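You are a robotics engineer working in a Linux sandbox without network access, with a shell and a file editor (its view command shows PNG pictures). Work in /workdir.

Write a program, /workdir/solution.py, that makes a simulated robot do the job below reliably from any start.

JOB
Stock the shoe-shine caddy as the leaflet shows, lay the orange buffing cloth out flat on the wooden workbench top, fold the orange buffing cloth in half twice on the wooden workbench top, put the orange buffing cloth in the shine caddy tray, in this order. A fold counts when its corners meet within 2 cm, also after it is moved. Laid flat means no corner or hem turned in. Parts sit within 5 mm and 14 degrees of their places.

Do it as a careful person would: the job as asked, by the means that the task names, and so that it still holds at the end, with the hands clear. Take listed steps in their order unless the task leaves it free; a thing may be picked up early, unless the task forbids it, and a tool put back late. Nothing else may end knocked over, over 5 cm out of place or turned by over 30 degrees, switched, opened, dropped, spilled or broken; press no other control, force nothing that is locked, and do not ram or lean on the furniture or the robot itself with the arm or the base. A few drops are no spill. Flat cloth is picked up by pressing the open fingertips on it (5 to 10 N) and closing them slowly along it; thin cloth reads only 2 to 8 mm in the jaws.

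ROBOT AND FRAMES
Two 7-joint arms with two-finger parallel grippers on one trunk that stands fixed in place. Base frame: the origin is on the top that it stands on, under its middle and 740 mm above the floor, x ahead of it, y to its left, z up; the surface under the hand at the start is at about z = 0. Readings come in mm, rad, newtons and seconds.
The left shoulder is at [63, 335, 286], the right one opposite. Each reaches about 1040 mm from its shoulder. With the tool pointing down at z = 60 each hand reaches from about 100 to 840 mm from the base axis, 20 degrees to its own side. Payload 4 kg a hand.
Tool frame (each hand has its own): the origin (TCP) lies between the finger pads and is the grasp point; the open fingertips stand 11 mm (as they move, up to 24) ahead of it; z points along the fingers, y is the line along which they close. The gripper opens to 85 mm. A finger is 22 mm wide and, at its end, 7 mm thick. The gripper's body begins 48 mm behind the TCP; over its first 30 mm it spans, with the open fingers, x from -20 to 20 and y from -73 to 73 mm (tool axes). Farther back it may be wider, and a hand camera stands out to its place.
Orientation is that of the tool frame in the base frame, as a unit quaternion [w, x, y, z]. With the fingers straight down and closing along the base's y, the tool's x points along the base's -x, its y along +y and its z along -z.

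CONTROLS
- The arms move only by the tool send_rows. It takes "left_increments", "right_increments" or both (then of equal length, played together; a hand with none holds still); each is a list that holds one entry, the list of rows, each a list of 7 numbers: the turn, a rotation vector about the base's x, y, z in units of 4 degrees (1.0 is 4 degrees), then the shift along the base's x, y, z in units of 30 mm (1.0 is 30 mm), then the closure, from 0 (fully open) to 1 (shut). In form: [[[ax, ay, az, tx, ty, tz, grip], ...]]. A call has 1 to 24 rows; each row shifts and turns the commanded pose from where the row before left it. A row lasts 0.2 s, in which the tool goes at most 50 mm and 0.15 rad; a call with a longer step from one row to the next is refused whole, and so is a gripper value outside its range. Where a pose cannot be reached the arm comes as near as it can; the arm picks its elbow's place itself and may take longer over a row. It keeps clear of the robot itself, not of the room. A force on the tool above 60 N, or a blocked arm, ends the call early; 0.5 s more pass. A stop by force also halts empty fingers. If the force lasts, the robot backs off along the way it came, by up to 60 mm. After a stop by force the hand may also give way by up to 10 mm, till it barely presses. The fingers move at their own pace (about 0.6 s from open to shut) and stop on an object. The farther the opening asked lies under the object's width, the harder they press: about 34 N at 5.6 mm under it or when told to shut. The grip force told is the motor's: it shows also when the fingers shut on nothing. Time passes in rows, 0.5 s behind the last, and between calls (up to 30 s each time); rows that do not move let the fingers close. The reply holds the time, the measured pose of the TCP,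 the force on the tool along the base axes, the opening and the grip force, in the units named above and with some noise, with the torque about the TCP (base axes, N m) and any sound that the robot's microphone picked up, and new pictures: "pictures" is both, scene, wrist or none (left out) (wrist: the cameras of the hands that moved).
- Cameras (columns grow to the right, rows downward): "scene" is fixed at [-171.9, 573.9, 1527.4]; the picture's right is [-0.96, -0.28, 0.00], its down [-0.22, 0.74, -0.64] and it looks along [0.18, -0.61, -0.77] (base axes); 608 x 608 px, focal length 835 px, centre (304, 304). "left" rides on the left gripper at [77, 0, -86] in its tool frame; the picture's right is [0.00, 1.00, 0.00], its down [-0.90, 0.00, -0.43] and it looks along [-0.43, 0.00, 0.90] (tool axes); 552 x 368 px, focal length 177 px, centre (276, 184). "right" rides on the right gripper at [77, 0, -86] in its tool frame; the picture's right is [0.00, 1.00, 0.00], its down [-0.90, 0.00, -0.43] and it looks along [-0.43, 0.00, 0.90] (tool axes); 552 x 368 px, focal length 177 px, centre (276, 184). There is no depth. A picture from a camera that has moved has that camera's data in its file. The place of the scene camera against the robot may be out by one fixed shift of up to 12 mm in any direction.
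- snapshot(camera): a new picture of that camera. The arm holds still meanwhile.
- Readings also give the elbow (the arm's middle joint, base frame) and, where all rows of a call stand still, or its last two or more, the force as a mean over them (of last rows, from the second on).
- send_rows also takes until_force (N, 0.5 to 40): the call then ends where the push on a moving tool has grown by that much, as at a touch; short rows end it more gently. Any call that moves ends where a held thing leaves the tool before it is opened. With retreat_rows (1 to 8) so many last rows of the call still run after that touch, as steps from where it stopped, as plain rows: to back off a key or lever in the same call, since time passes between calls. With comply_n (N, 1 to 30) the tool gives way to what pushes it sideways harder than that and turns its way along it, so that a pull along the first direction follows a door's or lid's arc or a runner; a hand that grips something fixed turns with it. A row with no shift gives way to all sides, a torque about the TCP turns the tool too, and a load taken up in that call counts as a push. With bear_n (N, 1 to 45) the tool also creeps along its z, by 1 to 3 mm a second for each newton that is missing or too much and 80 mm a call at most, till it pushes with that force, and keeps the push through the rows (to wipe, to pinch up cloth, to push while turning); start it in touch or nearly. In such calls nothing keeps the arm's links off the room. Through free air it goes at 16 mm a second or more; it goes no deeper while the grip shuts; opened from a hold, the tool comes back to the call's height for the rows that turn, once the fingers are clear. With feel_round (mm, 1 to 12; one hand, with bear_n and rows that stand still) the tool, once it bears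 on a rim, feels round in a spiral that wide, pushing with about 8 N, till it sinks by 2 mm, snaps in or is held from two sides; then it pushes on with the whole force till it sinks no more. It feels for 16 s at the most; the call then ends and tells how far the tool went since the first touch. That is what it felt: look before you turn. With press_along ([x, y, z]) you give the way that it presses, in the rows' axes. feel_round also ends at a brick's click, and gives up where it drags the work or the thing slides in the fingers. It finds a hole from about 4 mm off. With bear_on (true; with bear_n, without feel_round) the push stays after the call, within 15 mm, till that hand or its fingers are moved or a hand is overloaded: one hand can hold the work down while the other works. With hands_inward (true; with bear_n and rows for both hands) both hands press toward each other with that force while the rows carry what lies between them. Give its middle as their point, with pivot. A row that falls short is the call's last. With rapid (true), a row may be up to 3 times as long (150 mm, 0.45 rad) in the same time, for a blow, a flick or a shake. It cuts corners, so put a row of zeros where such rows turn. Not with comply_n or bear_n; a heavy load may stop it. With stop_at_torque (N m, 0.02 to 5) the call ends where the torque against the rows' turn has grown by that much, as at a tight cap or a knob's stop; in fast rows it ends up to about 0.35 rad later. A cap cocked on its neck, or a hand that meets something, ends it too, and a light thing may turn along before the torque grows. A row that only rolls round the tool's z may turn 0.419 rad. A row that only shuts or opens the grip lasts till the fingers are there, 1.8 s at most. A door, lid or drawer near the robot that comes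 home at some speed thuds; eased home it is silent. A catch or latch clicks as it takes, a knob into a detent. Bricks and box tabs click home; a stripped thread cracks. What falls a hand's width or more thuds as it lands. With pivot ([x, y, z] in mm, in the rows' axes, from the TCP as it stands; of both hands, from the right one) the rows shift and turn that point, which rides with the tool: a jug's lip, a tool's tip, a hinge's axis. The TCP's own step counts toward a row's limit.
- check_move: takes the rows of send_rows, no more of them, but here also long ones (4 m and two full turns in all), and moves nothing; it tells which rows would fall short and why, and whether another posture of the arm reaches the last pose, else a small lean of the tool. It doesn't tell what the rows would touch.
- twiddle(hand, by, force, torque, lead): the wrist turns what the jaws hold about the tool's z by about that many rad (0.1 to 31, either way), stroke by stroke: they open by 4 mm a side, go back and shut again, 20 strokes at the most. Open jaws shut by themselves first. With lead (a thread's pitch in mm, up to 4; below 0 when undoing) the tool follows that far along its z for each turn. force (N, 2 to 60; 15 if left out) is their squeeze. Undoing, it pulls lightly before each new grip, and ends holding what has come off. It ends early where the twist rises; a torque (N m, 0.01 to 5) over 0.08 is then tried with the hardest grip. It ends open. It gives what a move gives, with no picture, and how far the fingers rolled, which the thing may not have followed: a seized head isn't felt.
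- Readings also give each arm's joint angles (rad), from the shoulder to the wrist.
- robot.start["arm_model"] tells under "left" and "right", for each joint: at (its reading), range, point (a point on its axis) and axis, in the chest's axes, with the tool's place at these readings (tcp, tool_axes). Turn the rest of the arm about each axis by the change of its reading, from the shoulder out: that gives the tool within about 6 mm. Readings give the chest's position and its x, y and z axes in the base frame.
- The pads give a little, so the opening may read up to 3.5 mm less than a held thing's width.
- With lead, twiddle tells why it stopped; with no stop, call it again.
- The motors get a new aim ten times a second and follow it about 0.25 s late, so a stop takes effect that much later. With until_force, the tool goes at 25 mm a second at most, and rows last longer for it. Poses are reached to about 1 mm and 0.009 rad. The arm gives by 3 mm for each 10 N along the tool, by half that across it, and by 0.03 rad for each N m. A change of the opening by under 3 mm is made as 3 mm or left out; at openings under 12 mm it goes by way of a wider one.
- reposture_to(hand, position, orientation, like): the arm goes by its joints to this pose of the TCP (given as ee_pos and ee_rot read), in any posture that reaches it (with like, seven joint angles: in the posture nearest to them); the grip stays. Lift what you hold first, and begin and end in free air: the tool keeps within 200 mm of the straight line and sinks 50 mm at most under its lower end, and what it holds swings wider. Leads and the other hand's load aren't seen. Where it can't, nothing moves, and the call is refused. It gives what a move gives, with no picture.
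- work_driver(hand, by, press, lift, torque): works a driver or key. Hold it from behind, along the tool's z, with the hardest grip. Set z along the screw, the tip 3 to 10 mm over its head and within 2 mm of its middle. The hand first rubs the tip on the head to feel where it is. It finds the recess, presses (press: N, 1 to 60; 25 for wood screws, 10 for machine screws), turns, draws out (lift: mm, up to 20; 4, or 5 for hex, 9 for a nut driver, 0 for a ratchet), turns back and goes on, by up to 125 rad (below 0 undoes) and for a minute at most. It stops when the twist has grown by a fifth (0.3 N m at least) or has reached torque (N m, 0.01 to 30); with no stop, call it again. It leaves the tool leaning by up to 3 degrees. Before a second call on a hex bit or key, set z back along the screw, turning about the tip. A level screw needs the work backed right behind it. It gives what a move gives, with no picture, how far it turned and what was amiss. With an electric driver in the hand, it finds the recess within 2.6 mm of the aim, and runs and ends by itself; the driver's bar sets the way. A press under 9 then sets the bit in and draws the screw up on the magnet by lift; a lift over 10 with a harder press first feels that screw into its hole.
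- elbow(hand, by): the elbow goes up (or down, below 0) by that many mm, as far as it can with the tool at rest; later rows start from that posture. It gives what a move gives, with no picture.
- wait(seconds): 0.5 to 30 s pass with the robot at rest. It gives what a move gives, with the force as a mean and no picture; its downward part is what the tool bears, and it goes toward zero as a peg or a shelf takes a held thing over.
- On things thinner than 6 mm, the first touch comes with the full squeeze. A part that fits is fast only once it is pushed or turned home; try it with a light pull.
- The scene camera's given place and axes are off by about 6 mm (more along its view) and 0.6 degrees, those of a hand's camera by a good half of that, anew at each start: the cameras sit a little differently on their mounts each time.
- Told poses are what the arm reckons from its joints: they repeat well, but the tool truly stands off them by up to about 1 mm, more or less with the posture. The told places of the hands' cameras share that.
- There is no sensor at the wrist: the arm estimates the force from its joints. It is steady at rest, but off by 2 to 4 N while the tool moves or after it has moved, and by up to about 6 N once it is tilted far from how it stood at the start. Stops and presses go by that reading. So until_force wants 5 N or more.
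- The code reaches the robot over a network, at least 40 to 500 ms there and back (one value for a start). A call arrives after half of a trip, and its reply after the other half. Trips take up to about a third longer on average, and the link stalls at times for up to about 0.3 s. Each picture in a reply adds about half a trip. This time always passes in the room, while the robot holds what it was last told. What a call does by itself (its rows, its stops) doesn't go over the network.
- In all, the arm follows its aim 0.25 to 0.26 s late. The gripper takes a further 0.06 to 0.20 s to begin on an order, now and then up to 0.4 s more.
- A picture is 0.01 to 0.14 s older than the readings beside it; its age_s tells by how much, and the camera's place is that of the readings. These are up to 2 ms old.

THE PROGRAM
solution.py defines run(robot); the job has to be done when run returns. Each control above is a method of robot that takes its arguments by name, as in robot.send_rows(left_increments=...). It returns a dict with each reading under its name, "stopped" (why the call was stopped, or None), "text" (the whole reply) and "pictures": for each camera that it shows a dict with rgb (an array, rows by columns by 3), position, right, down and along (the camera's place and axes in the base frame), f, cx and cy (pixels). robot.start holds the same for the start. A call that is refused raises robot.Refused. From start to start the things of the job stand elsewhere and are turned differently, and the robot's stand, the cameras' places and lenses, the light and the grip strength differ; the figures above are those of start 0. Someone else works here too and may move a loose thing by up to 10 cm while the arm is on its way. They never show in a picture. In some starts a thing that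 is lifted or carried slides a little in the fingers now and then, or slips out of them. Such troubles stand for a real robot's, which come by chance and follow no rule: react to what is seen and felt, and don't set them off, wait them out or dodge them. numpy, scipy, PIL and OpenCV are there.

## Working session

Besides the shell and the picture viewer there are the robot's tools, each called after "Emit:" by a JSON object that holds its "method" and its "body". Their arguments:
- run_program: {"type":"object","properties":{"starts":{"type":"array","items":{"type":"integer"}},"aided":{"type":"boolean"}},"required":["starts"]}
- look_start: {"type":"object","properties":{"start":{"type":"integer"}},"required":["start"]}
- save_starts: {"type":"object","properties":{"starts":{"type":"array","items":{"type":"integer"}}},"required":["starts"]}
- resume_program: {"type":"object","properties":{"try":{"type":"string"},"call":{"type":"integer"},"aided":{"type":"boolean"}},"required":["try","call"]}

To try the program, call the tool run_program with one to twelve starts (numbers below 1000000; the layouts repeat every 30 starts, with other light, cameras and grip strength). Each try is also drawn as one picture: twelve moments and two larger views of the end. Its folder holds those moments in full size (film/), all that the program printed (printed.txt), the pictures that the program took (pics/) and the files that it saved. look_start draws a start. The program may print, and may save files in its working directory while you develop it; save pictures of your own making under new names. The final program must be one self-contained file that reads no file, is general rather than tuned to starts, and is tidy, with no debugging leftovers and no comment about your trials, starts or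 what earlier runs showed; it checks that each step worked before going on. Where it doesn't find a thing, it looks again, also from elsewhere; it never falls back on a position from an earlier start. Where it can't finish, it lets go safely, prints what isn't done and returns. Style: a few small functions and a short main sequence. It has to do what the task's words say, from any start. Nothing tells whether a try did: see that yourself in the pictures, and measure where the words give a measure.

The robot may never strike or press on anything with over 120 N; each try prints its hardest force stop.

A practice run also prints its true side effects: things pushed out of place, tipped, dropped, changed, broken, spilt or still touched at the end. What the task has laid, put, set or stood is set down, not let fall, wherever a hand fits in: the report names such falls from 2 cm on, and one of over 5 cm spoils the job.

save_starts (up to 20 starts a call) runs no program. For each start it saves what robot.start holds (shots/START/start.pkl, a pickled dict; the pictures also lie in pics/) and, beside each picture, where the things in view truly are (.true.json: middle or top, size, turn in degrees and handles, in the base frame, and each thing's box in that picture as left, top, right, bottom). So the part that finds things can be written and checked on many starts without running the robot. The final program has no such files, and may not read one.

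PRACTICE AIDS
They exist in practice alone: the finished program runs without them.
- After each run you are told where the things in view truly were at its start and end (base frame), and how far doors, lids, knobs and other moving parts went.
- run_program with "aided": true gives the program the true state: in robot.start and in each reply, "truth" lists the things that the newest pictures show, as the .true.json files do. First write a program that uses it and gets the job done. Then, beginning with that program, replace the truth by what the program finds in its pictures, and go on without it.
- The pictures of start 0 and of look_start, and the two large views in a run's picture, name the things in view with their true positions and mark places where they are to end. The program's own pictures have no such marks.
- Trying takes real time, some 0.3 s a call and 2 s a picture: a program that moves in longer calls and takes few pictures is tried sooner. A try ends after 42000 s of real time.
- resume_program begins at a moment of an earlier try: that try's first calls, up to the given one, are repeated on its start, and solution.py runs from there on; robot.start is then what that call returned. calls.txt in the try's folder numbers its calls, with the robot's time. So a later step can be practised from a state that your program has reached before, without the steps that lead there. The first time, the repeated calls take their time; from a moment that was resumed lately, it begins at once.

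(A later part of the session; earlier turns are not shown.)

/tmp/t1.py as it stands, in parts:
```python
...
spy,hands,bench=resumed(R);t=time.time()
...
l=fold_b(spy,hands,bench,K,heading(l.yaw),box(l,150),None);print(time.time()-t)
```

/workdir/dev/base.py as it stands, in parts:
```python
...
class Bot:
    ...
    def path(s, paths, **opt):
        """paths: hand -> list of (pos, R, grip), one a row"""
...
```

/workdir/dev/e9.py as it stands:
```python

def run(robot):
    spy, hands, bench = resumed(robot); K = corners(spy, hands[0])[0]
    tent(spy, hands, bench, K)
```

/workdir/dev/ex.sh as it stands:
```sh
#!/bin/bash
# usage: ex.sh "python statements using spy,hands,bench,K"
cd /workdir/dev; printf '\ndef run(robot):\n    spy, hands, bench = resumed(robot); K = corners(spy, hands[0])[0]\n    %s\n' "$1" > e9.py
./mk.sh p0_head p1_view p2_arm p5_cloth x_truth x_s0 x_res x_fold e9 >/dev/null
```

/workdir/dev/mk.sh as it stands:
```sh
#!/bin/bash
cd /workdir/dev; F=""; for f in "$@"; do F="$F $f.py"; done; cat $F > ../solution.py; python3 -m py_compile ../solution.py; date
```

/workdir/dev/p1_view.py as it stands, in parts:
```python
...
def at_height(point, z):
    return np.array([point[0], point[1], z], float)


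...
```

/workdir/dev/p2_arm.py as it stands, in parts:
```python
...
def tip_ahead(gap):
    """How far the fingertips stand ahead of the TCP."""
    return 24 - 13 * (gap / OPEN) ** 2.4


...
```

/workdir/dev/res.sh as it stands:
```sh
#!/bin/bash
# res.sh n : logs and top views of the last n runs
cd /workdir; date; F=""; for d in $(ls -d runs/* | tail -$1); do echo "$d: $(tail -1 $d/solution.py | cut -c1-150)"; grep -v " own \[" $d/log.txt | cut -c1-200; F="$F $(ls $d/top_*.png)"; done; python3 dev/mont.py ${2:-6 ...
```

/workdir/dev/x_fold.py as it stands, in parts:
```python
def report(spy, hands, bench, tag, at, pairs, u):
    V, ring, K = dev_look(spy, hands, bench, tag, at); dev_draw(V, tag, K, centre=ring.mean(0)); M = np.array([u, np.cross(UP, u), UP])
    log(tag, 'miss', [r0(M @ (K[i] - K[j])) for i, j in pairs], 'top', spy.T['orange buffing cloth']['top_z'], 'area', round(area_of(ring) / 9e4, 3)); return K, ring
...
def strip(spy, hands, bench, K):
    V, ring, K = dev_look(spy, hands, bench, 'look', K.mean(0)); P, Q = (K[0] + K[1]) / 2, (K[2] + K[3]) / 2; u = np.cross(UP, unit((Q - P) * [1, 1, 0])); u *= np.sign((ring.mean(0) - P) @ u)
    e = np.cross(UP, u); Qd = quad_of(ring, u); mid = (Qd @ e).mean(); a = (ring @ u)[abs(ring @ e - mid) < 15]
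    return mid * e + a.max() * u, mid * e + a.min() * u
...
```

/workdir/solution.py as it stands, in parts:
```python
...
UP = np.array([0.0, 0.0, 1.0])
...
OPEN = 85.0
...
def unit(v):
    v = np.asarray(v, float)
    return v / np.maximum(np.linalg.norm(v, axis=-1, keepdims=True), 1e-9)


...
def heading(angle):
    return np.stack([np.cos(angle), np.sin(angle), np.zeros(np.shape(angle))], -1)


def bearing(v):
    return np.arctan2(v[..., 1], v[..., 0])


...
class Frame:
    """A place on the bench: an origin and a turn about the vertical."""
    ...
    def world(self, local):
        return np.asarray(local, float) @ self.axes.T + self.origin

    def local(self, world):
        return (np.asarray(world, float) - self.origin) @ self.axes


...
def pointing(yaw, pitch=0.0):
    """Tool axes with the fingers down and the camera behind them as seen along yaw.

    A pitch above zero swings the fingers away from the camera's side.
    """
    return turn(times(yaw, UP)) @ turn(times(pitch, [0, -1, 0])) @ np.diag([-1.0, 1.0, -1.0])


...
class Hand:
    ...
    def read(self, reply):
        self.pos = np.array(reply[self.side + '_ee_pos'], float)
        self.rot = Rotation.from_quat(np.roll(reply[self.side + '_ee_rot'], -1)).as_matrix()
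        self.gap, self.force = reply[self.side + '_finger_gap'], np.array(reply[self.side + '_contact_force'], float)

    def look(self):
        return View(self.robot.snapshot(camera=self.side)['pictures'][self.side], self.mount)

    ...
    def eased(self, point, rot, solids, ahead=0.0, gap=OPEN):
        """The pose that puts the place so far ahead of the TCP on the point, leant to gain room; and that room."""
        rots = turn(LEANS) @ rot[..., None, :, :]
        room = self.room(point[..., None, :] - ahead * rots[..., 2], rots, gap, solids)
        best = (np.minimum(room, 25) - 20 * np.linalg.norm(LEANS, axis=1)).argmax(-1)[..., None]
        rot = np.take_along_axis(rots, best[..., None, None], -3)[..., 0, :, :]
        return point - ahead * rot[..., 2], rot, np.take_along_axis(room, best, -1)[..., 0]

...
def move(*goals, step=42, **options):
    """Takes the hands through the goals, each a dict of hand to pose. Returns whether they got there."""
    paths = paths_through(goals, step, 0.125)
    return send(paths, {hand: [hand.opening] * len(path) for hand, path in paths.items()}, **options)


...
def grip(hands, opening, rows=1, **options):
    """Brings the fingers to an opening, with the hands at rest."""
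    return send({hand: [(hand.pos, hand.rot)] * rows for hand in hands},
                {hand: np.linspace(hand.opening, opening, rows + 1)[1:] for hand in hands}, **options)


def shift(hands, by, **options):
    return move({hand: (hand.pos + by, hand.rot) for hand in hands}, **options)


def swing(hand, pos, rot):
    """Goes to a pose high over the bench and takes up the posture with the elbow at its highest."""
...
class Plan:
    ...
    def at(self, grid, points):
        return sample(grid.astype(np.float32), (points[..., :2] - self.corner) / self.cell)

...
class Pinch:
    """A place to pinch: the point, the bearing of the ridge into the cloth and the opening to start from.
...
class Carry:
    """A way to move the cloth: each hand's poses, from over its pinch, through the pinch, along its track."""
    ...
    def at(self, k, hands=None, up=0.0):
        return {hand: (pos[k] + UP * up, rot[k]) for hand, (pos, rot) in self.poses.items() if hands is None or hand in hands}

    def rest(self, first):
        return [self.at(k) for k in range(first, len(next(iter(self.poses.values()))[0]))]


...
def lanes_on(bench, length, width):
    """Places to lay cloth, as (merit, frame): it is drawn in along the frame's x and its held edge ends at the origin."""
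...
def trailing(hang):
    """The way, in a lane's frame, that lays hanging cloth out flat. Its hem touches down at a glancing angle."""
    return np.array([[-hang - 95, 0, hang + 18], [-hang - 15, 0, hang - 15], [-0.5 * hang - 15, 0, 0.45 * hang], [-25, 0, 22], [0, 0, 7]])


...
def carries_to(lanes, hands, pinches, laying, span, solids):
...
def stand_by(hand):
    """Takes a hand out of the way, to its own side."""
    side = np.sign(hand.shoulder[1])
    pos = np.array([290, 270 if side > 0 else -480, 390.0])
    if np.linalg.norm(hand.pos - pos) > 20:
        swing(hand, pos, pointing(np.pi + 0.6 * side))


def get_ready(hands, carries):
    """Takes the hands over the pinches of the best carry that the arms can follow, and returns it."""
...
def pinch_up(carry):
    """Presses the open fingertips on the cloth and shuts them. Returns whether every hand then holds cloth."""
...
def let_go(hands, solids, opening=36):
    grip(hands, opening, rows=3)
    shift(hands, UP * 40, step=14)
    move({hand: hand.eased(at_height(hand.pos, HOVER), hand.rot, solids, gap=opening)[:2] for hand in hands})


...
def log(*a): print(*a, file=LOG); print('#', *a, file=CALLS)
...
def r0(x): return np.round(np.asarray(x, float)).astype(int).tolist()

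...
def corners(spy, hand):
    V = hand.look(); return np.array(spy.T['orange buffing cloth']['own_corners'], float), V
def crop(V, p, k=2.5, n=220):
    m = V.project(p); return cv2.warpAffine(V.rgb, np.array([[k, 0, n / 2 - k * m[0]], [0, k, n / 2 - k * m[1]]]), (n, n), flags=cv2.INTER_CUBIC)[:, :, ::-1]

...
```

View /workdir/view/a.jpg

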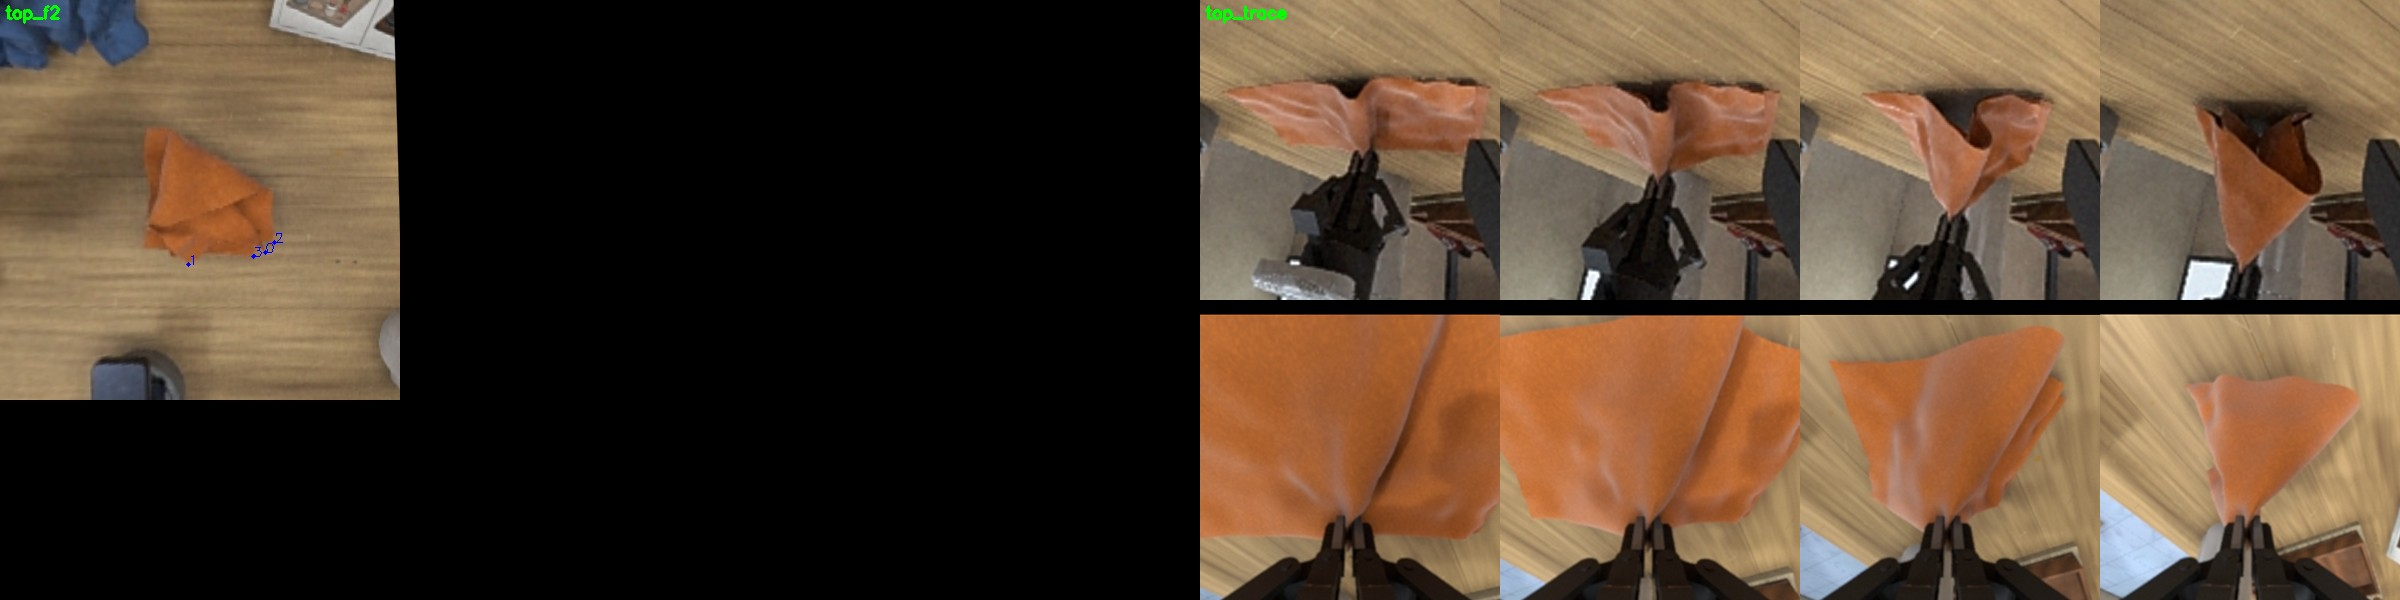

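```bash
cd /workdir
cat >> dev/x_fold.py <<'EOF'
def ruck(spy, hands, bench, K, gap=56, inset=18, up=12, gap2=50, at=0.55, hang=120, side=True):
    O, M = strip(spy, hands, bench, K); l, r = hands; u = unit(O - M); F = Frame(*O[:2], bearing(u)); log('O', r0(O), 'M', r0(M)); W = np.linalg.norm(O - M)
    cs = carries_to(lanes_on(bench, 140, 140), [r], [Pinch(O, bearing(-u), at * W, gap2)], trailing(hang), 0, bench.solids); c = get_ready(hands, cs)
    swing(l, *l.eased(F.world([-330, 120, 170]), pointing(bearing(u) - 0.4, 0.5), bench.solids)[:2]); grip([l], OPEN); ims = []
    def shot(tag):
        K, V = corners(spy, l); log(tag, 'gap', r.gap, r0(F.local(K))); ims.append(np.vstack([crop(V, F.world([-70, 0, 50]), 2.2, 300)[::-1, ::-1], crop(r.look(), r.pos + 24 * r.rot[:, 2], 1.0, 300)[:220]]))
    pos, rot = c.poses[r]; first = Carry(0, {r: (pos + u * (at * W - inset), rot)}, gap)
    pinch_up(first); shift([r], UP * up, step=10); shot('ruck'); move(first.at(1, up=8), step=10); grip([r], gap2, rows=3); shift([r], UP * 45, step=15); shot('open')
    pinch_up(c); shot('second'); p0, q0 = r.pos, r.rot
    for h in (60, 125):
        move({r: (p0 + UP * h, q0)}, step=14); shot(h)
    cv2.imwrite('top_trace.png', np.hstack(ims)); stand_by(l); move(*c.rest(3)[:3], step=24); grip([r], 0, rows=5); move(c.at(6), step=12); move(*c.rest(7), step=18); let_go([r], bench.solids)
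    K, ring = report(spy, hands, bench, 'f2', c.lane.world([-70, 0, 0]), [(0, 1), (2, 3), (0, 3), (1, 2)], heading(c.lane.yaw)); log(' in lane', r0(c.lane.local(K)))
    return ring, heading(c.lane.yaw)
EOF
dev/ex.sh "to_tray(spy, hands, bench, *ruck(spy, hands, bench, K))"; cat > dev/mont.py <<'EOF'
import sys,cv2,numpy as np,os
# mont.py cols scale files : packs pictures into rows of at most cols*400 px
W=int(sys.argv[1])*400;k=float(sys.argv[2]);ims=[]
for f in sys.argv[3:]:
    im=cv2.imread(f);t=os.path.basename(f)[:-4].replace('top_','');d=os.path.basename(os.path.dirname(f)).replace('start','s')
    cv2.putText(im,d+' '+t,(4,16),0,.5,(0,255,0),1);ims.append(im)
W=max(W,max(i.shape[1] for i in ims));rows=[[]]
for i in ims:
    if sum(j.shape[1] for j in rows[-1])+i.shape[1]>W: rows.append([])
    rows[-1].append(i)
out=[]
for r in rows:
    h=max(i.shape[0] for i in r);x=np.hstack([np.pad(i,((0,h-i.shape[0]),(0,0),(0,0))) for i in r]);out.append(x)
W=max(x.shape[1] for x in out);M=np.vstack([np.pad(x,((0,0),(0,W-x.shape[1]),(0,0))) for x in out])
cv2.imwrite('/workdir/view/a.jpg',cv2.resize(M,None,fx=k,fy=k,interpolation=cv2.INTER_AREA),[1,88])
EOF
cat /tmp/t1.py 2>/dev/null | head -20; python3 -c "import ast;ast.parse(open('solution.py').read())"
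```

```text
import os,pickle,numpy as np,sys,time;os.chdir('/tmp/mock');G={};exec(open('/workdir/solution.py').read(),G);G['DRY']=True;globals().update(G)
class R: start=pickle.load(open('/workdir/shots/0/start.pkl','rb'));Refused=Exception
spy,hands,bench=resumed(R);t=time.time()
K=np.array([[135,-162,1],[397,-46,1],[308,220,1],[43,133,1.]]);l=respread(spy,hands,bench,K);print(time.time()-t)
K=l.world([[17,150,0],[17,-150,0],[-283,-150,0],[-283,150,0]]);l=fold_a(spy,hands,bench,K);print(time.time()-t)
box=lambda l,w:l.world([(x,y,3) for x in(-135,3) for y in np.linspace(-w,w,31)])
l=fold_b(spy,hands,bench,K,heading(l.yaw),box(l,150),None);print(time.time()-t)
```

Emit:
{"method": "resume_program", "body": {"try": "030_start0", "call": 127, "aided": true}}

```text
start 0: the program ran to its end; ended at 509 s after 64 calls; force stops 0; side effects: none; picture: runs/032_start0/film.png
truly, at the start (base frame, mm): black polish tin middle [50.0, -776.0, 21.0], turned -118.0 degrees; tan polish tin middle [200.0, -712.0, 24.0], turned -90.0 degrees; leather cream bottle middle [117.0, -712.0, 48.0], turned -90.0 degrees; polish dauber middle [282.0, -753.0, 55.0], turned -126.0 degrees; orange buffing cloth middle [165.0, -146.0, 23.0], its own corners [[127.0, -121.0, 1.0], [72.0, -190.0, 13.0], [191.0, -102.0, 31.0], [194.0, -26.0, 1.0]], 22% lying open; wooden workbench top top [340.0, -340.0, 0.0], turned -90.0 degrees; shine caddy tray top [181.0, -535.0, 18.0], turned -90.0 degrees; shining board middle [145.0, -590.0, 6.0], turned -90.0 degrees; blue work t-shirt middle [482.0, 143.0, 44.0], its own corners (two of the hem, then the upper outer ends) [[388.0, 135.0, 4.0], [492.0, 161.0, 2.0], [401.0, 14.0, 12.0], [413.0, 202.0, 1.0]], the middle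 of its top edge [592.0, 111.0, 4.0], 12% lying open; wooden shine caddy middle [145.0, -535.0, 28.0], turned -90.0 degrees; caddy leaflet middle [479.0, -377.0, 133.0], turned -105.0 degrees
truly, at the end (base frame, mm): black polish tin middle [50.0, -776.0, 21.0], turned -118.0 degrees; tan polish tin middle [200.0, -712.0, 24.0], turned -90.0 degrees; leather cream bottle middle [117.0, -712.0, 48.0], turned -90.0 degrees; polish dauber middle [282.0, -753.0, 55.0], turned -126.0 degrees; orange buffing cloth middle [182.0, -552.0, 24.0], its own corners [[122.0, -475.0, 28.0], [127.0, -497.0, 35.0], [83.0, -491.0, 27.0], [112.0, -480.0, 19.0]], 27% lying open; wooden workbench top top [340.0, -340.0, 0.0], turned -90.0 degrees; shine caddy tray top [181.0, -535.0, 18.0], turned -90.0 degrees; wooden shine caddy middle [145.0, -535.0, 28.0], turned -90.0 degrees; shining board middle [145.0, -590.0, 6.0], turned -90.0 degrees; caddy leaflet middle [479.0, -377.0, 133.0], turned -105.0 degrees; blue work t-shirt middle [482.0, 143.0, 44.0], its own corners (two of the hem, then the upper outer ends) [[388.0, 135.0, 4.0], [492.0, 161.0, 2.0], [401.0, 14.0, 12.0], [413.0, 202.0, 1.0]], the middle of its top edge [592.0, 111.0, 4.0], 12% lying open
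```

```bash
cd /workdir && dev/res.sh 1 4 0.9
```

```text
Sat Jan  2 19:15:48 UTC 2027
runs/032_start0:     to_tray(spy, hands, bench, *ruck(spy, hands, bench, K))
O [189, -200, 0] M [266, -73, 0]
  ! 392.0 right hand short: row 1 (row 1: joint 4 at its end (1 is at the shoulder); short by 16.0 mm and 0.0 rad)
ruck gap 56.4 [[-134, 161, 4], [-144, 148, 2], [-141, -164, 7], [-136, -155, 3]]
  ! 395.4 right hand short: row 3 (row 3: joint 4 at its end (1 is at the shoulder); short by 10.0 mm and 0.0 rad)
open gap 51.7 [[-134, 161, 4], [-144, 148, 2], [-141, -164, 7], [-136, -155, 3]]
second gap 4.8 [[-141, 140, 4], [-149, 130, 5], [-145, -145, 8], [-137, -142, 3]]
60 gap 4.8 [[-145, 108, 4], [-150, 94, 14], [-155, -107, 6], [-147, -103, 3]]
125 gap 4.8 [[-141, 32, 1], [-147, 22, 5], [-157, -20, 1], [-143, -11, 1]]
f2 miss [[-6, 1, -7], [19, -26, 5], [-9, 4, 0], [-22, 29, 2]] top 26.0 area 0.281
 in lane [[-143, -61, 1], [-137, -62, 8], [-115, -90, 6], [-134, -65, 1]]
 lane [181, -603] -90 merit 49 gaps [4.8] [4.4] lean [[[0, 0], [0, 0]]]
f3 corners [[11, 11, 1], [16, -11, 8], [-28, -5, 0], [1, 6, -8]] top 48.0
```

View /workdir/view/a.jpg

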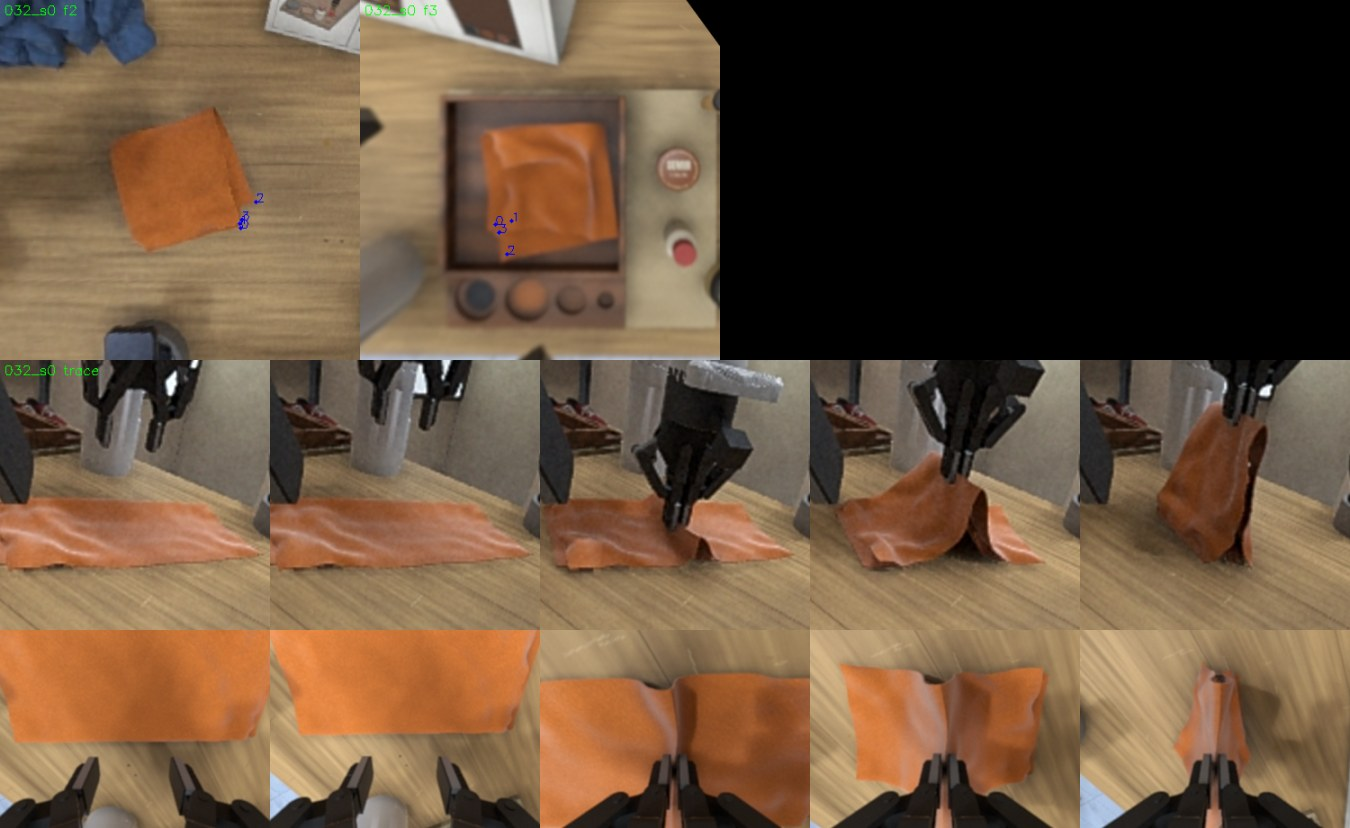

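```bash
cd /workdir
cat >> dev/x_fold.py <<'EOF'
def spread_of(K): return round(max(np.linalg.norm(a - b) for a, b in combinations(K, 2)))
def lays(spy, hands, bench, K, gap2=50, at=0.55, hang=120):
    O, M = strip(spy, hands, bench, K); l, r = hands; u = unit(O - M); W = np.linalg.norm(O - M)
    cs = carries_to(lanes_on(bench, 140, 140), [r], [Pinch(O, bearing(-u), at * W, gap2)], trailing(hang), 0, bench.solids); c = get_ready(hands, cs)
    pinch_up(c); move(*c.rest(2)[:4], step=24); rot = pointing(bearing(-c.poses[r][1][-1][:, 0])); e = rot[:, 1]; mid = np.array([250, -30, 0.]); ims = []
    def trial(tag, sign, path, steps):
        F = Frame(*(mid + 90 * sign * e)[:2], bearing(sign * e)); P = [{r: (F.world(p) + 24 * UP, rot)} for p in path]
        move({r: (at_height(r.pos, 110), rot)}, {r: (at_height(r.pos, 185), rot)}, P[0], step=24); grip([r], 0, rows=5); K, V = corners(spy, r); H = r0(F.local(K) - path[0]); a = crop(V, r.pos - 70 * UP, 1.2, 220)
        for p, s in zip(P[1:], steps): move(p, step=s)
        K, V = corners(spy, r); log(tag, sign, 'hang', H, 'laid', r0(F.local(K)), 'spread', spread_of(K), 'gap', r.gap); ims.append(np.vstack([a, crop(V, r.pos - 60 * UP, 0.8, 220)]))
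    base = trailing(hang); drag = np.r_[base - [70, 0, 0], [[0, 0, 7]]]
    high = np.array([[-260, 0, 138], [-190, 0, 112], [-130, 0, 70], [-60, 0, 35], [0, 0, 7]])
    for sign in (1, -1):
        trial('base', sign, base, [12, 18, 18, 18]); trial('drag', sign, drag, [12, 18, 18, 18, 18]); trial('slope', sign, high, [14, 14, 14, 14])
    cv2.imwrite('top_trace.png', np.hstack(ims))
EOF
dev/ex.sh "lays(spy, hands, bench, K)"
```

```text
(no output)
```

Emit:
{"method": "resume_program", "body": {"try": "030_start0", "call": 127, "aided": true}}

```text
start 0: the program ran to its end; ended at 487 s after 64 calls; force stops 0; side effects: buffing cloth is still touched; picture: runs/033_start0/film.png
truly, at the start (base frame, mm): black polish tin middle [50.0, -776.0, 21.0], turned -118.0 degrees; tan polish tin middle [200.0, -712.0, 24.0], turned -90.0 degrees; leather cream bottle middle [117.0, -712.0, 48.0], turned -90.0 degrees; polish dauber middle [282.0, -753.0, 55.0], turned -126.0 degrees; orange buffing cloth middle [165.0, -146.0, 23.0], its own corners [[127.0, -121.0, 1.0], [72.0, -190.0, 13.0], [191.0, -102.0, 31.0], [194.0, -26.0, 1.0]], 22% lying open; wooden workbench top top [340.0, -340.0, 0.0], turned -90.0 degrees; shine caddy tray top [181.0, -535.0, 18.0], turned -90.0 degrees; shining board middle [145.0, -590.0, 6.0], turned -90.0 degrees; blue work t-shirt middle [482.0, 143.0, 44.0], its own corners (two of the hem, then the upper outer ends) [[388.0, 135.0, 4.0], [492.0, 161.0, 2.0], [401.0, 14.0, 12.0], [413.0, 202.0, 1.0]], the middle of its top edge [592.0, 111.0, 4.0], 12% lying open; wooden shine caddy middle [145.0, -535.0, 28.0], turned -90.0 degrees; caddy leaflet middle [479.0, -377.0, 133.0], turned -105.0 degrees
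truly, at the end (base frame, mm): black polish tin middle [50.0, -776.0, 21.0], turned -118.0 degrees; tan polish tin middle [200.0, -712.0, 24.0], turned -90.0 degrees; leather cream bottle middle [117.0, -712.0, 48.0], turned -90.0 degrees; polish dauber middle [282.0, -753.0, 55.0], turned -126.0 degrees; orange buffing cloth middle [237.0, -20.0, 9.0], its own corners [[144.0, -117.0, 1.0], [227.0, -109.0, 6.0], [241.0, -128.0, 5.0], [124.0, 69.0, 1.0]], 37% lying open; wooden workbench top top [340.0, -340.0, 0.0], turned -90.0 degrees; blue work t-shirt middle [482.0, 142.0, 44.0], its own corners (two of the hem, then the upper outer ends) [[388.0, 135.0, 4.0], [492.0, 161.0, 2.0], [409.0, 11.0, 10.0], [413.0, 202.0, 1.0]], the middle of its top edge [592.0, 111.0, 4.0], 12% lying open; caddy leaflet middle [479.0, -377.0, 133.0], turned -105.0 degrees
```

```bash
cd /workdir && dev/res.sh 1 4 0.9
```

```text
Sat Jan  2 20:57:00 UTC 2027
runs/033_start0:     lays(spy, hands, bench, K)
base 1 hang [[147, 30, -137], [18, 66, -130], [-8, 78, -135], [149, -10, -137]] laid [[-28, 45, 1], [-133, 48, 1], [-138, 63, 3], [-32, -10, 1]] spread 129 gap 2.4
drag 1 hang [[123, 47, -137], [35, 65, -132], [6, 80, -135], [151, -68, -137]] laid [[-52, 54, 1], [-121, 56, 4], [-127, 77, 28], [-50, -48, 1]] spread 150 gap 2.4
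slope 1 hang [[172, 10, -137], [16, 64, -129], [-16, 81, -133], [138, -70, -137]] laid [[-27, 5, 1], [-131, 50, 17], [-133, 74, 1], [-88, -52, 1]] spread 134 gap 2.4
base -1 hang [[-24, -17, -137], [54, -53, -120], [47, -74, -129], [29, 39, -137]] laid [[-230, -19, 1], [-123, -43, 8], [-38, -67, 1], [-189, 82, 1]] spread 212 gap 2.4
drag -1 hang [[-26, -21, -137], [49, -56, -125], [32, -75, -133], [50, 54, -136]] laid [[-239, -37, 1], [-137, -58, 3], [-130, -87, 5], [-184, 121, 1]] spread 215 gap 2.4
slope -1 hang [[46, -72, -137], [34, -54, -132], [19, -74, -137], [23, 86, -137]] laid [[-215, -57, 1], [-133, -70, 6], [-124, -92, 5], [-186, 128, 1]] spread 229 gap 2.4
```

View /workdir/view/a.jpg

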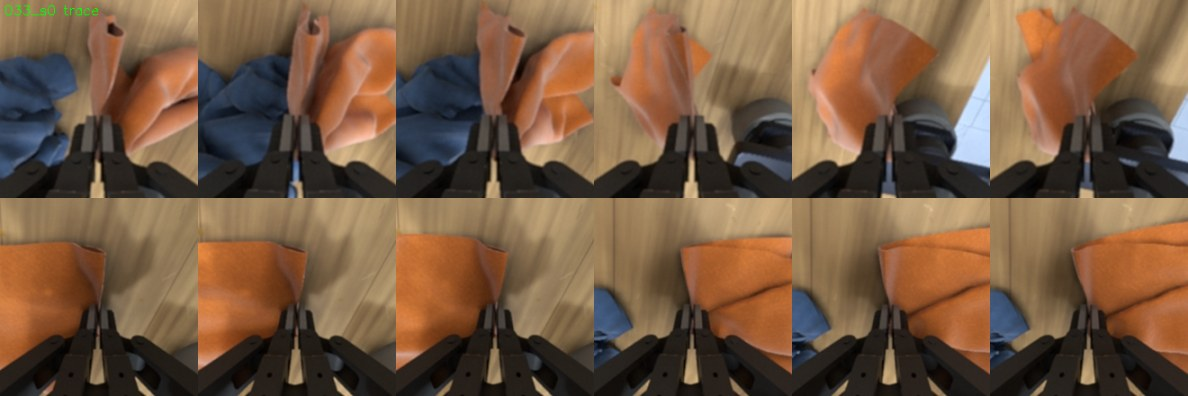

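```bash
cd /workdir
cat >> dev/x_fold.py <<'EOF'
def rucked(spy, hands, bench, K, gap=56, inset=18, up=8, gap2=50, at=0.55, hang=120, side=True):
    O, M = strip(spy, hands, bench, K); l, r = hands; u = unit(O - M); F = Frame(*O[:2], bearing(u)); W = np.linalg.norm(O - M)
    cs = carries_to(lanes_on(bench, 140, 140), [r], [Pinch(O, bearing(-u), at * W, gap2)], trailing(hang), 0, bench.solids); c = get_ready(hands, cs); ims = []
    if side: swing(l, *l.eased(F.world([-330, 120, 170]), pointing(bearing(u) - 0.4, 0.5), bench.solids)[:2]); grip([l], OPEN)
    def shot(tag):
        K, V = corners(spy, l if side else r); log(tag, 'gap', r.gap, r0(F.local(K))); ims.append(np.vstack([crop(V, F.world([-70, 0, 30]), 3, 300)[::-1, ::-1][60:240], crop(r.look(), r.pos + 24 * r.rot[:, 2], 0.8, 300)[30:200]]))
    pos, rot = (x[1] for x in c.poses[r]); p1 = pos + u * (at * W - inset); r.opening = gap
    move({r: (pos + 60 * UP, rot)}); move({r: (p1 + 40 * UP, rot)}, {r: (p1 + 5 * UP, rot)}, step=15); grip([r], gap, rows=4, bear_n=8); grip([r], 0, rows=9, bear_n=8)
    move({r: (p1 + (15 + up) * UP, rot)}, step=10); shot('ruck'); move({r: (p1 + 6 * UP, rot)}, step=10); grip([r], gap2, rows=3); shift([r], UP * 45, step=15); shot('open')
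    pinch_up(c); shot('second'); cv2.imwrite('top_ruck.png', np.hstack(ims))
    if side: stand_by(l)
    return c
def lays(spy, hands, bench, c, hang=120):
    l, r = hands; move(*c.rest(2)[:4], step=24); rot = pointing(bearing(-c.poses[r][1][-1][:, 0])); e = rot[:, 1]; mid = np.array([220, -30, 0.]); ims = []
    def trial(tag, sign, path, steps):
        F = Frame(*(mid + 110 * sign * e)[:2], bearing(sign * e)); P = [{r: (F.world(p) + 24 * UP, rot)} for p in path]
        move({r: (at_height(r.pos, 110), rot)}, {r: (at_height(r.pos, 185), rot)}, P[0], step=24); grip([r], 0, rows=5); K, V = corners(spy, r); H = r0(F.local(K) - path[0]); a = crop(V, r.pos - 70 * UP, 1.5, 200)
        for p, s in zip(P[1:], steps): move(p, step=s)
        K, V = corners(spy, r); log(tag, sign, 'hang', H, 'laid', r0(F.local(K)), 'spread', spread_of(K), 'gap', r.gap); ims.append(np.vstack([a, crop(V, F.world([-70, 0, 0]), 0.6, 200)]))
    base = trailing(hang); drag = np.r_[base - [60, 0, 0], [[0, 0, 7]]]
    high = np.array([[-260, 0, 138], [-190, 0, 112], [-130, 0, 70], [-60, 0, 35], [0, 0, 7]])
    for sign in (1, -1):
        trial('base', sign, base, [12, 18, 18, 18]); trial('drag', sign, drag, [12, 18, 18, 18, 18]); trial('slope', sign, high, [14, 14, 14, 14])
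    cv2.imwrite('top_trace.png', np.hstack(ims))
EOF
dev/ex.sh "lays(spy, hands, bench, rucked(spy, hands, bench, K))"
```

```text
(no output)
```

Emit:
{"method": "resume_program", "body": {"try": "030_start0", "call": 127, "aided": true}}

```text
start 0: the program ran to its end; ended at 509 s after 81 calls; force stops 0; side effects: buffing cloth is still touched; picture: runs/034_start0/film.png
truly, at the start (base frame, mm): black polish tin middle [50.0, -776.0, 21.0], turned -118.0 degrees; tan polish tin middle [200.0, -712.0, 24.0], turned -90.0 degrees; leather cream bottle middle [117.0, -712.0, 48.0], turned -90.0 degrees; polish dauber middle [282.0, -753.0, 55.0], turned -126.0 degrees; orange buffing cloth middle [165.0, -146.0, 23.0], its own corners [[127.0, -121.0, 1.0], [72.0, -190.0, 13.0], [191.0, -102.0, 31.0], [194.0, -26.0, 1.0]], 22% lying open; wooden workbench top top [340.0, -340.0, 0.0], turned -90.0 degrees; shine caddy tray top [181.0, -535.0, 18.0], turned -90.0 degrees; shining board middle [145.0, -590.0, 6.0], turned -90.0 degrees; blue work t-shirt middle [482.0, 143.0, 44.0], its own corners (two of the hem, then the upper outer ends) [[388.0, 135.0, 4.0], [492.0, 161.0, 2.0], [401.0, 14.0, 12.0], [413.0, 202.0, 1.0]], the middle of its top edge [592.0, 111.0, 4.0], 12% lying open; wooden shine caddy middle [145.0, -535.0, 28.0], turned -90.0 degrees; caddy leaflet middle [479.0, -377.0, 133.0], turned -105.0 degrees
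truly, at the end (base frame, mm): black polish tin middle [50.0, -776.0, 21.0], turned -118.0 degrees; tan polish tin middle [200.0, -712.0, 24.0], turned -90.0 degrees; leather cream bottle middle [117.0, -712.0, 48.0], turned -90.0 degrees; polish dauber middle [282.0, -753.0, 55.0], turned -126.0 degrees; orange buffing cloth middle [231.0, -14.0, 11.0], its own corners [[153.0, 26.0, 1.0], [219.0, -97.0, 24.0], [244.0, -129.0, 6.0], [209.0, 35.0, 1.0]], 30% lying open; wooden workbench top top [340.0, -340.0, 0.0], turned -90.0 degrees; blue work t-shirt middle [482.0, 143.0, 44.0], its own corners (two of the hem, then the upper outer ends) [[388.0, 135.0, 4.0], [492.0, 161.0, 2.0], [401.0, 14.0, 12.0], [413.0, 202.0, 1.0]], the middle of its top edge [592.0, 111.0, 4.0], 12% lying open; caddy leaflet middle [479.0, -377.0, 133.0], turned -105.0 degrees
```

```bash
cd /workdir && dev/res.sh 1 3 1
```

```text
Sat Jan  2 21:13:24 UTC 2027
runs/034_start0:     lays(spy, hands, bench, rucked(spy, hands, bench, K))
  ! 394.2 right hand short: row 5 (row 5: joint 4 at its end (1 is at the shoulder); short by 15.0 mm and 0.0 rad)
  ! 399.2 right hand short: row 7 (row 7: joint 4 at its end (1 is at the shoulder); short by 0.0 mm and 0.0 rad)
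  ! 400.6 right hand short: row 1 (row 1: joint 4 at its end (1 is at the shoulder); short by 8.0 mm and 0.017 rad)
ruck gap 0.0 [[-134, 162, 4], [-144, 149, 2], [-141, -163, 7], [-136, -155, 3]]
  ! 402.2 right hand short: row 1 (row 1: joint 4 at its end (1 is at the shoulder); short by 6.0 mm and 0.0 rad)
open gap 50.0 [[-134, 162, 4], [-144, 149, 2], [-141, -163, 7], [-136, -155, 3]]
second gap 2.0 [[-149, 141, 5], [-157, 126, 2], [-148, -141, 8], [-140, -138, 3]]
base 1 hang [[154, -9, -134], [45, 65, -117], [-6, 79, -133], [25, -40, -129]] laid [[-53, -3, 1], [-104, 45, 1], [-122, 92, 5], [-188, -36, 11]] spread 144 gap 2.0
drag 1 hang [[153, -44, -134], [40, 53, -109], [-16, 82, -132], [26, -43, -124]] laid [[-102, -41, 2], [-135, 62, 1], [-125, 92, 8], [-219, -65, 11]] spread 183 gap 2.0
slope 1 hang [[157, -52, -136], [45, 56, -118], [-22, 81, -131], [35, -59, -129]] laid [[-81, -43, 1], [-134, 60, 1], [-123, 94, 8], [-211, -64, 11]] spread 180 gap 2.0
base -1 hang [[7, 44, -135], [-21, -48, -136], [-12, -76, -132], [129, 39, -127]] laid [[-208, 41, 4], [-124, -61, 28], [-113, -97, 6], [-77, 44, 2]] spread 167 gap 2.0
drag -1 hang [[81, 73, -134], [-6, -52, -137], [-8, -77, -134], [145, 42, -131]] laid [[-177, 84, 3], [-131, -62, 23], [-117, -99, 5], [-106, 61, 1]] spread 192 gap 2.0
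slope -1 hang [[95, 70, -137], [-9, -53, -137], [-10, -81, -131], [131, 53, -107]] laid [[-160, 71, 1], [-128, -64, 24], [-112, -102, 6], [-104, 66, 1]] spread 180 gap 2.0
```

View /workdir/view/a.jpg

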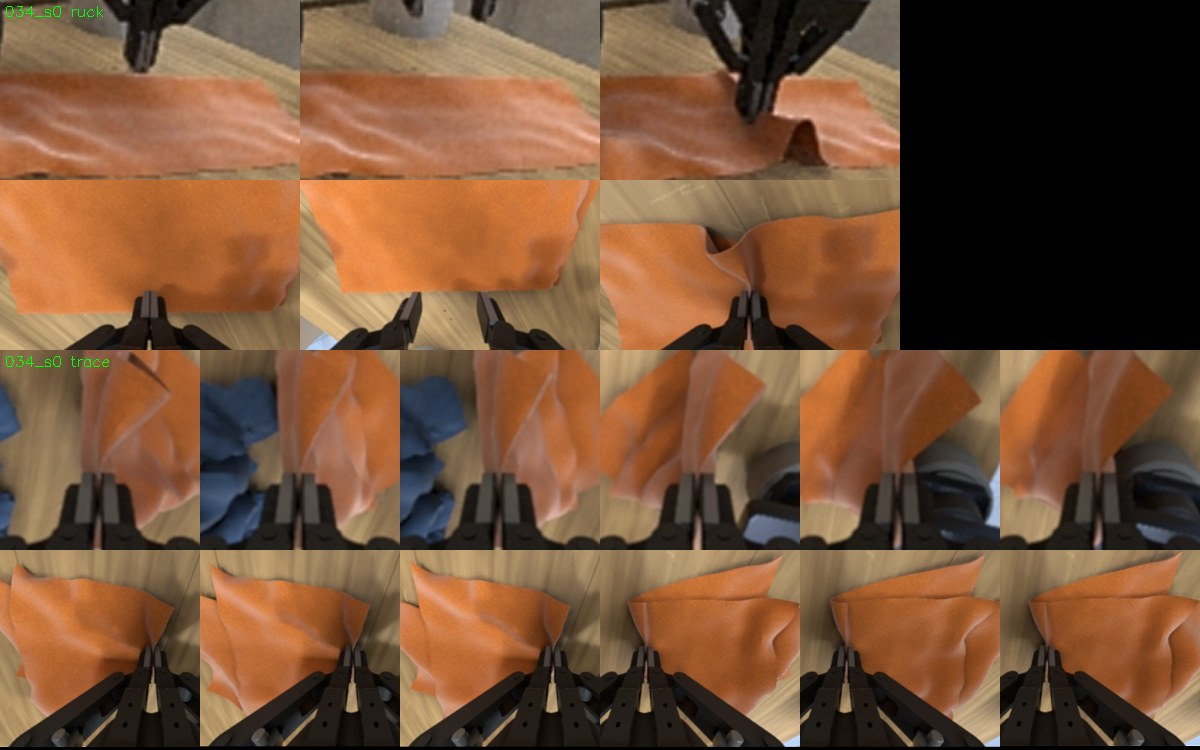

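```bash
cd /workdir && for r in 031 032 033 034; do echo $r; grep -h "pinch_up" runs/${r}_start0/moves.txt | grep -A1 bear_n | cut -c1-150; done; grep -h -A2 "bear_n" runs/030_start0/moves.txt | grep pinch_up | cut -c1-190; sed -n '/^ *1[0-9] /p' runs/034_start0/calls.txt | head -3 | cut -c1-300
```

```text
031
12 391.1 pinch_up<tent send {'bear_n': 8}  r[198.4, -182.9, 23.9] F[1, -1, 2] g56.4
13 400.0 pinch_up<tent send {'bear_n': 8}  r[198.8, -183.0, 28.1] F[1, 0, 8] g8.0
14 401.1 pinch_up<tent send   r[198.1, -182.6, 37.1] F[1, 0, 3] g4.8
032
22 403.4 pinch_up<ruck send {'bear_n': 8}  r[231.1, -130.2, 23.2] F[0, 1, 4] g48.8
23 411.9 pinch_up<ruck send {'bear_n': 8}  r[231.3, -130.0, 25.9] F[1, -1, 8] g4.8
24 413.1 pinch_up<ruck send   r[231.0, -130.2, 35.7] F[0, 0, 2] g4.8
--
50 471.7 pinch_up<carry_out send {'bear_n': 8}  r[294.1, -23.3, 22.3] F[0, 0, 7] g56.8
51 480.8 pinch_up<carry_out send {'bear_n': 8}  r[294.8, -22.5, 27.3] F[0, 1, 8] g6.5
52 482.2 pinch_up<carry_out send   r[293.5, -25.6, 33.4] F[0, 1, 1] g4.8
033
10 387.1 pinch_up<lays send {'bear_n': 8}  r[231.8, -129.0, 22.8] F[1, 0, 6] g50.3
11 394.6 pinch_up<lays send {'bear_n': 8}  r[231.5, -128.2, 26.1] F[0, 1, 8] g2.4
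12 395.7 pinch_up<lays send   r[231.5, -130.4, 35.2] F[-1, 0, 1] g2.4
034
24 410.2 pinch_up<rucked send {'bear_n': 8}  r[230.5, -129.2, 23.3] F[0, 0, 2] g50.0
25 412.9 pinch_up<rucked send {'bear_n': 8}  r[229.9, -129.4, 26.0] F[-1, -1, 10] g2.0
26 414.0 pinch_up<rucked send   r[231.2, -130.4, 34.9] F[-1, 1, 1] g2.0
12 251.1 pinch_up<carry_out send {'bear_n': 8}  l[296.9, 199.1, 23.7] F[0, 0, 2] g44.4 r[64.7, 122.4, 23.4] F[1, -1, 5] g44.0
13 259.4 pinch_up<carry_out send {'bear_n': 8}  l[295.0, 199.4, 25.4] F[-5, -1, 8] g2.4 r[66.6, 124.1, 25.4] F[4, 1, 9] g4.8
14 260.5 pinch_up<carry_out send   l[297.8, 198.5, 36.4] F[-3, 0, 0] g2.4 r[63.5, 120.8, 35.5] F[3, 0, 2] g4.1
39 338.7 pinch_up<carry_out send {'bear_n': 8}  l[107.5, -44.3, 26.1] F[-1, 0, 5] g36.7 r[287.3, -240.7, 26.6] F[0, -1, 2] g35.5
40 346.0 pinch_up<carry_out send {'bear_n': 8}  l[107.4, -44.9, 27.4] F[0, 0, 8] g5.3 r[287.3, -240.9, 27.1] F[0, 0, 8] g2.4
41 347.6 pinch_up<carry_out send   l[108.2, -43.8, 37.7] F[-1, 0, 0] g2.0 r[287.7, -241.6, 39.3] F[0, -1, 0] g2.7
59 392.1 pinch_up<carry_out send {'bear_n': 8}  l[375.8, -162.7, 24.4] F[0, 0, 8] g44.9 r[319.3, -254.1, 26.4] F[2, 1, 3] g44.9
60 400.6 pinch_up<carry_out send {'bear_n': 8}  l[374.4, -165.8, 27.3] F[-1, -2, 8] g4.4 r[321.2, -252.0, 26.3] F[1, 3, 9] g2.7
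61 402.3 pinch_up<carry_out send   l[376.7, -158.6, 32.9] F[-1, -2, 0] g1.2 r[317.4, -256.2, 37.4] F[1, 2, 0] g2.7
10 24.0 s check_move
11 25.9 s send_rows
12 27.4 s send_rows
```

```bash
cd /workdir
cat >> dev/x_fold.py <<'EOF'
def samples(spy, hands, bench, K, trials):
    O, M = strip(spy, hands, bench, K); l, r = hands; u = unit(O - M); F = Frame(*O[:2], bearing(u)); W = np.linalg.norm(O - M); ims = []
    cs = carries_to(lanes_on(bench, 140, 140), [r], [Pinch(O, bearing(-u), 0.58 * W, 70)], trailing(120), 0, bench.solids); c = get_ready(hands, cs); rot = c.poses[r][1][1]
    for gap, force, dx, dy in trials:
        p = F.world([-0.58 * W + dx, dy, 2]) + UP * tip_ahead(gap); r.opening = gap
        move({r: (p + 50 * UP, rot)}); K0, V = corners(spy, r); a = crop(V, at_height(p, 0), 0.55, 200)[:130]; move({r: (p + 5 * UP, rot)}, step=15); t = spy.t
        grip([r], gap, rows=4, bear_n=force); grip([r], 0, rows=int(gap / 6), bear_n=force); g = r.gap; t = spy.t - t; low = r.pos
        move({r: (at_height(p, 50), rot)}, step=10); K, V = corners(spy, r); ims.append(np.vstack([a, crop(V, at_height(p, 0), 0.55, 200)[:130]]))
        log(gap, force, dx, dy, 't', round(t), 'gap', g, r.gap, 'y before', r0(F.local(K0)[:, 1]), 'after', r0(F.local(K)[:, 1]))
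        move({r: (low + 2 * UP, rot)}, step=10); grip([r], 0, rows=3, bear_n=6); grip([r], min(85, gap + 14), rows=int(gap / 6), bear_n=6); shift([r], UP * 30, step=15)
    cv2.imwrite('top_trace.png', np.vstack([np.hstack(ims[:len(ims) // 2]), np.hstack(ims[len(ims) // 2:])]))
EOF
dev/ex.sh "samples(spy, hands, bench, K, [(70,8,0,0),(70,8,8,5),(60,8,-5,-5),(70,5,4,10),(80,8,0,0),(70,12,-6,-10),(50,8,0,0),(80,8,5,7)])"
```

```text
(no output)
```

Emit:
{"method": "resume_program", "body": {"try": "030_start0", "call": 127, "aided": true}}

```text
start 0: the program ran to its end; ended at 553 s after 95 calls; force stops 0; side effects: none; picture: runs/035_start0/film.png
truly, at the start (base frame, mm): black polish tin middle [50.0, -776.0, 21.0], turned -118.0 degrees; tan polish tin middle [200.0, -712.0, 24.0], turned -90.0 degrees; leather cream bottle middle [117.0, -712.0, 48.0], turned -90.0 degrees; polish dauber middle [282.0, -753.0, 55.0], turned -126.0 degrees; orange buffing cloth middle [165.0, -146.0, 23.0], its own corners [[127.0, -121.0, 1.0], [72.0, -190.0, 13.0], [191.0, -102.0, 31.0], [194.0, -26.0, 1.0]], 22% lying open; wooden workbench top top [340.0, -340.0, 0.0], turned -90.0 degrees; shine caddy tray top [181.0, -535.0, 18.0], turned -90.0 degrees; shining board middle [145.0, -590.0, 6.0], turned -90.0 degrees; blue work t-shirt middle [482.0, 143.0, 44.0], its own corners (two of the hem, then the upper outer ends) [[388.0, 135.0, 4.0], [492.0, 161.0, 2.0], [401.0, 14.0, 12.0], [413.0, 202.0, 1.0]], the middle of its top edge [592.0, 111.0, 4.0], 12% lying open; wooden shine caddy middle [145.0, -535.0, 28.0], turned -90.0 degrees; caddy leaflet middle [479.0, -377.0, 133.0], turned -105.0 degrees
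truly, at the end (base frame, mm): black polish tin middle [50.0, -776.0, 21.0], turned -118.0 degrees; tan polish tin middle [200.0, -712.0, 24.0], turned -90.0 degrees; leather cream bottle middle [117.0, -712.0, 48.0], turned -90.0 degrees; polish dauber middle [282.0, -753.0, 55.0], turned -126.0 degrees; orange buffing cloth middle [234.0, -139.0, 10.0], its own corners [[363.0, -138.0, 4.0], [345.0, -118.0, 10.0], [198.0, -35.0, 9.0], [197.0, -38.0, 3.0]], 31% lying open; wooden workbench top top [340.0, -340.0, 0.0], turned -90.0 degrees; caddy leaflet middle [479.0, -377.0, 133.0], turned -105.0 degrees; blue work t-shirt middle [482.0, 143.0, 44.0], its own corners (two of the hem, then the upper outer ends) [[388.0, 135.0, 4.0], [492.0, 161.0, 2.0], [401.0, 14.0, 12.0], [413.0, 202.0, 1.0]], the middle of its top edge [592.0, 111.0, 4.0], 12% lying open; wooden shine caddy middle [145.0, -535.0, 28.0], turned -90.0 degrees
```

```bash
cd /workdir && dev/res.sh 1 3 1.3
```

```text
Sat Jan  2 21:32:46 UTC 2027
runs/035_start0:     samples(spy, hands, bench, K, [(70,8,0,0),(70,8,8,5),(60,8,-5,-5),(70,5,4,10),(80,8,0,0),(70,12,-6,-10),(50,8,0,0),(80,8,5,7)])
70 8 0 0 t 6 gap 10.9 3.2 y before [161, 148, -164, -155] after [149, 128, -119, -116]
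70 8 8 5 t 5 gap 3.2 3.2 y before [167, 147, -138, -133] after [135, 104, -99, -95]
60 8 -5 -5 t 11 gap 4.4 4.1 y before [160, 136, -119, -115] after [129, 107, -91, -87]
70 5 4 10 t 5 gap 3.2 3.2 y before [149, 127, -127, -118] after [124, 92, -90, -86]
80 8 0 0 t 12 gap 5.6 5.3 y before [144, 112, -114, -110] after [107, 74, -51, -62]
70 12 -6 -10 t 10 gap 6.0 6.0 y before [134, 105, -83, -85] after [103, 74, -59, -45]
50 8 0 0 t 6 gap 4.8 4.4 y before [129, 101, -82, -78] after [103, 71, -63, -63]
80 8 5 7 t 10 gap 6.0 5.6 y before [127, 98, -93, -92] after [97, 66, -49, -51]
```

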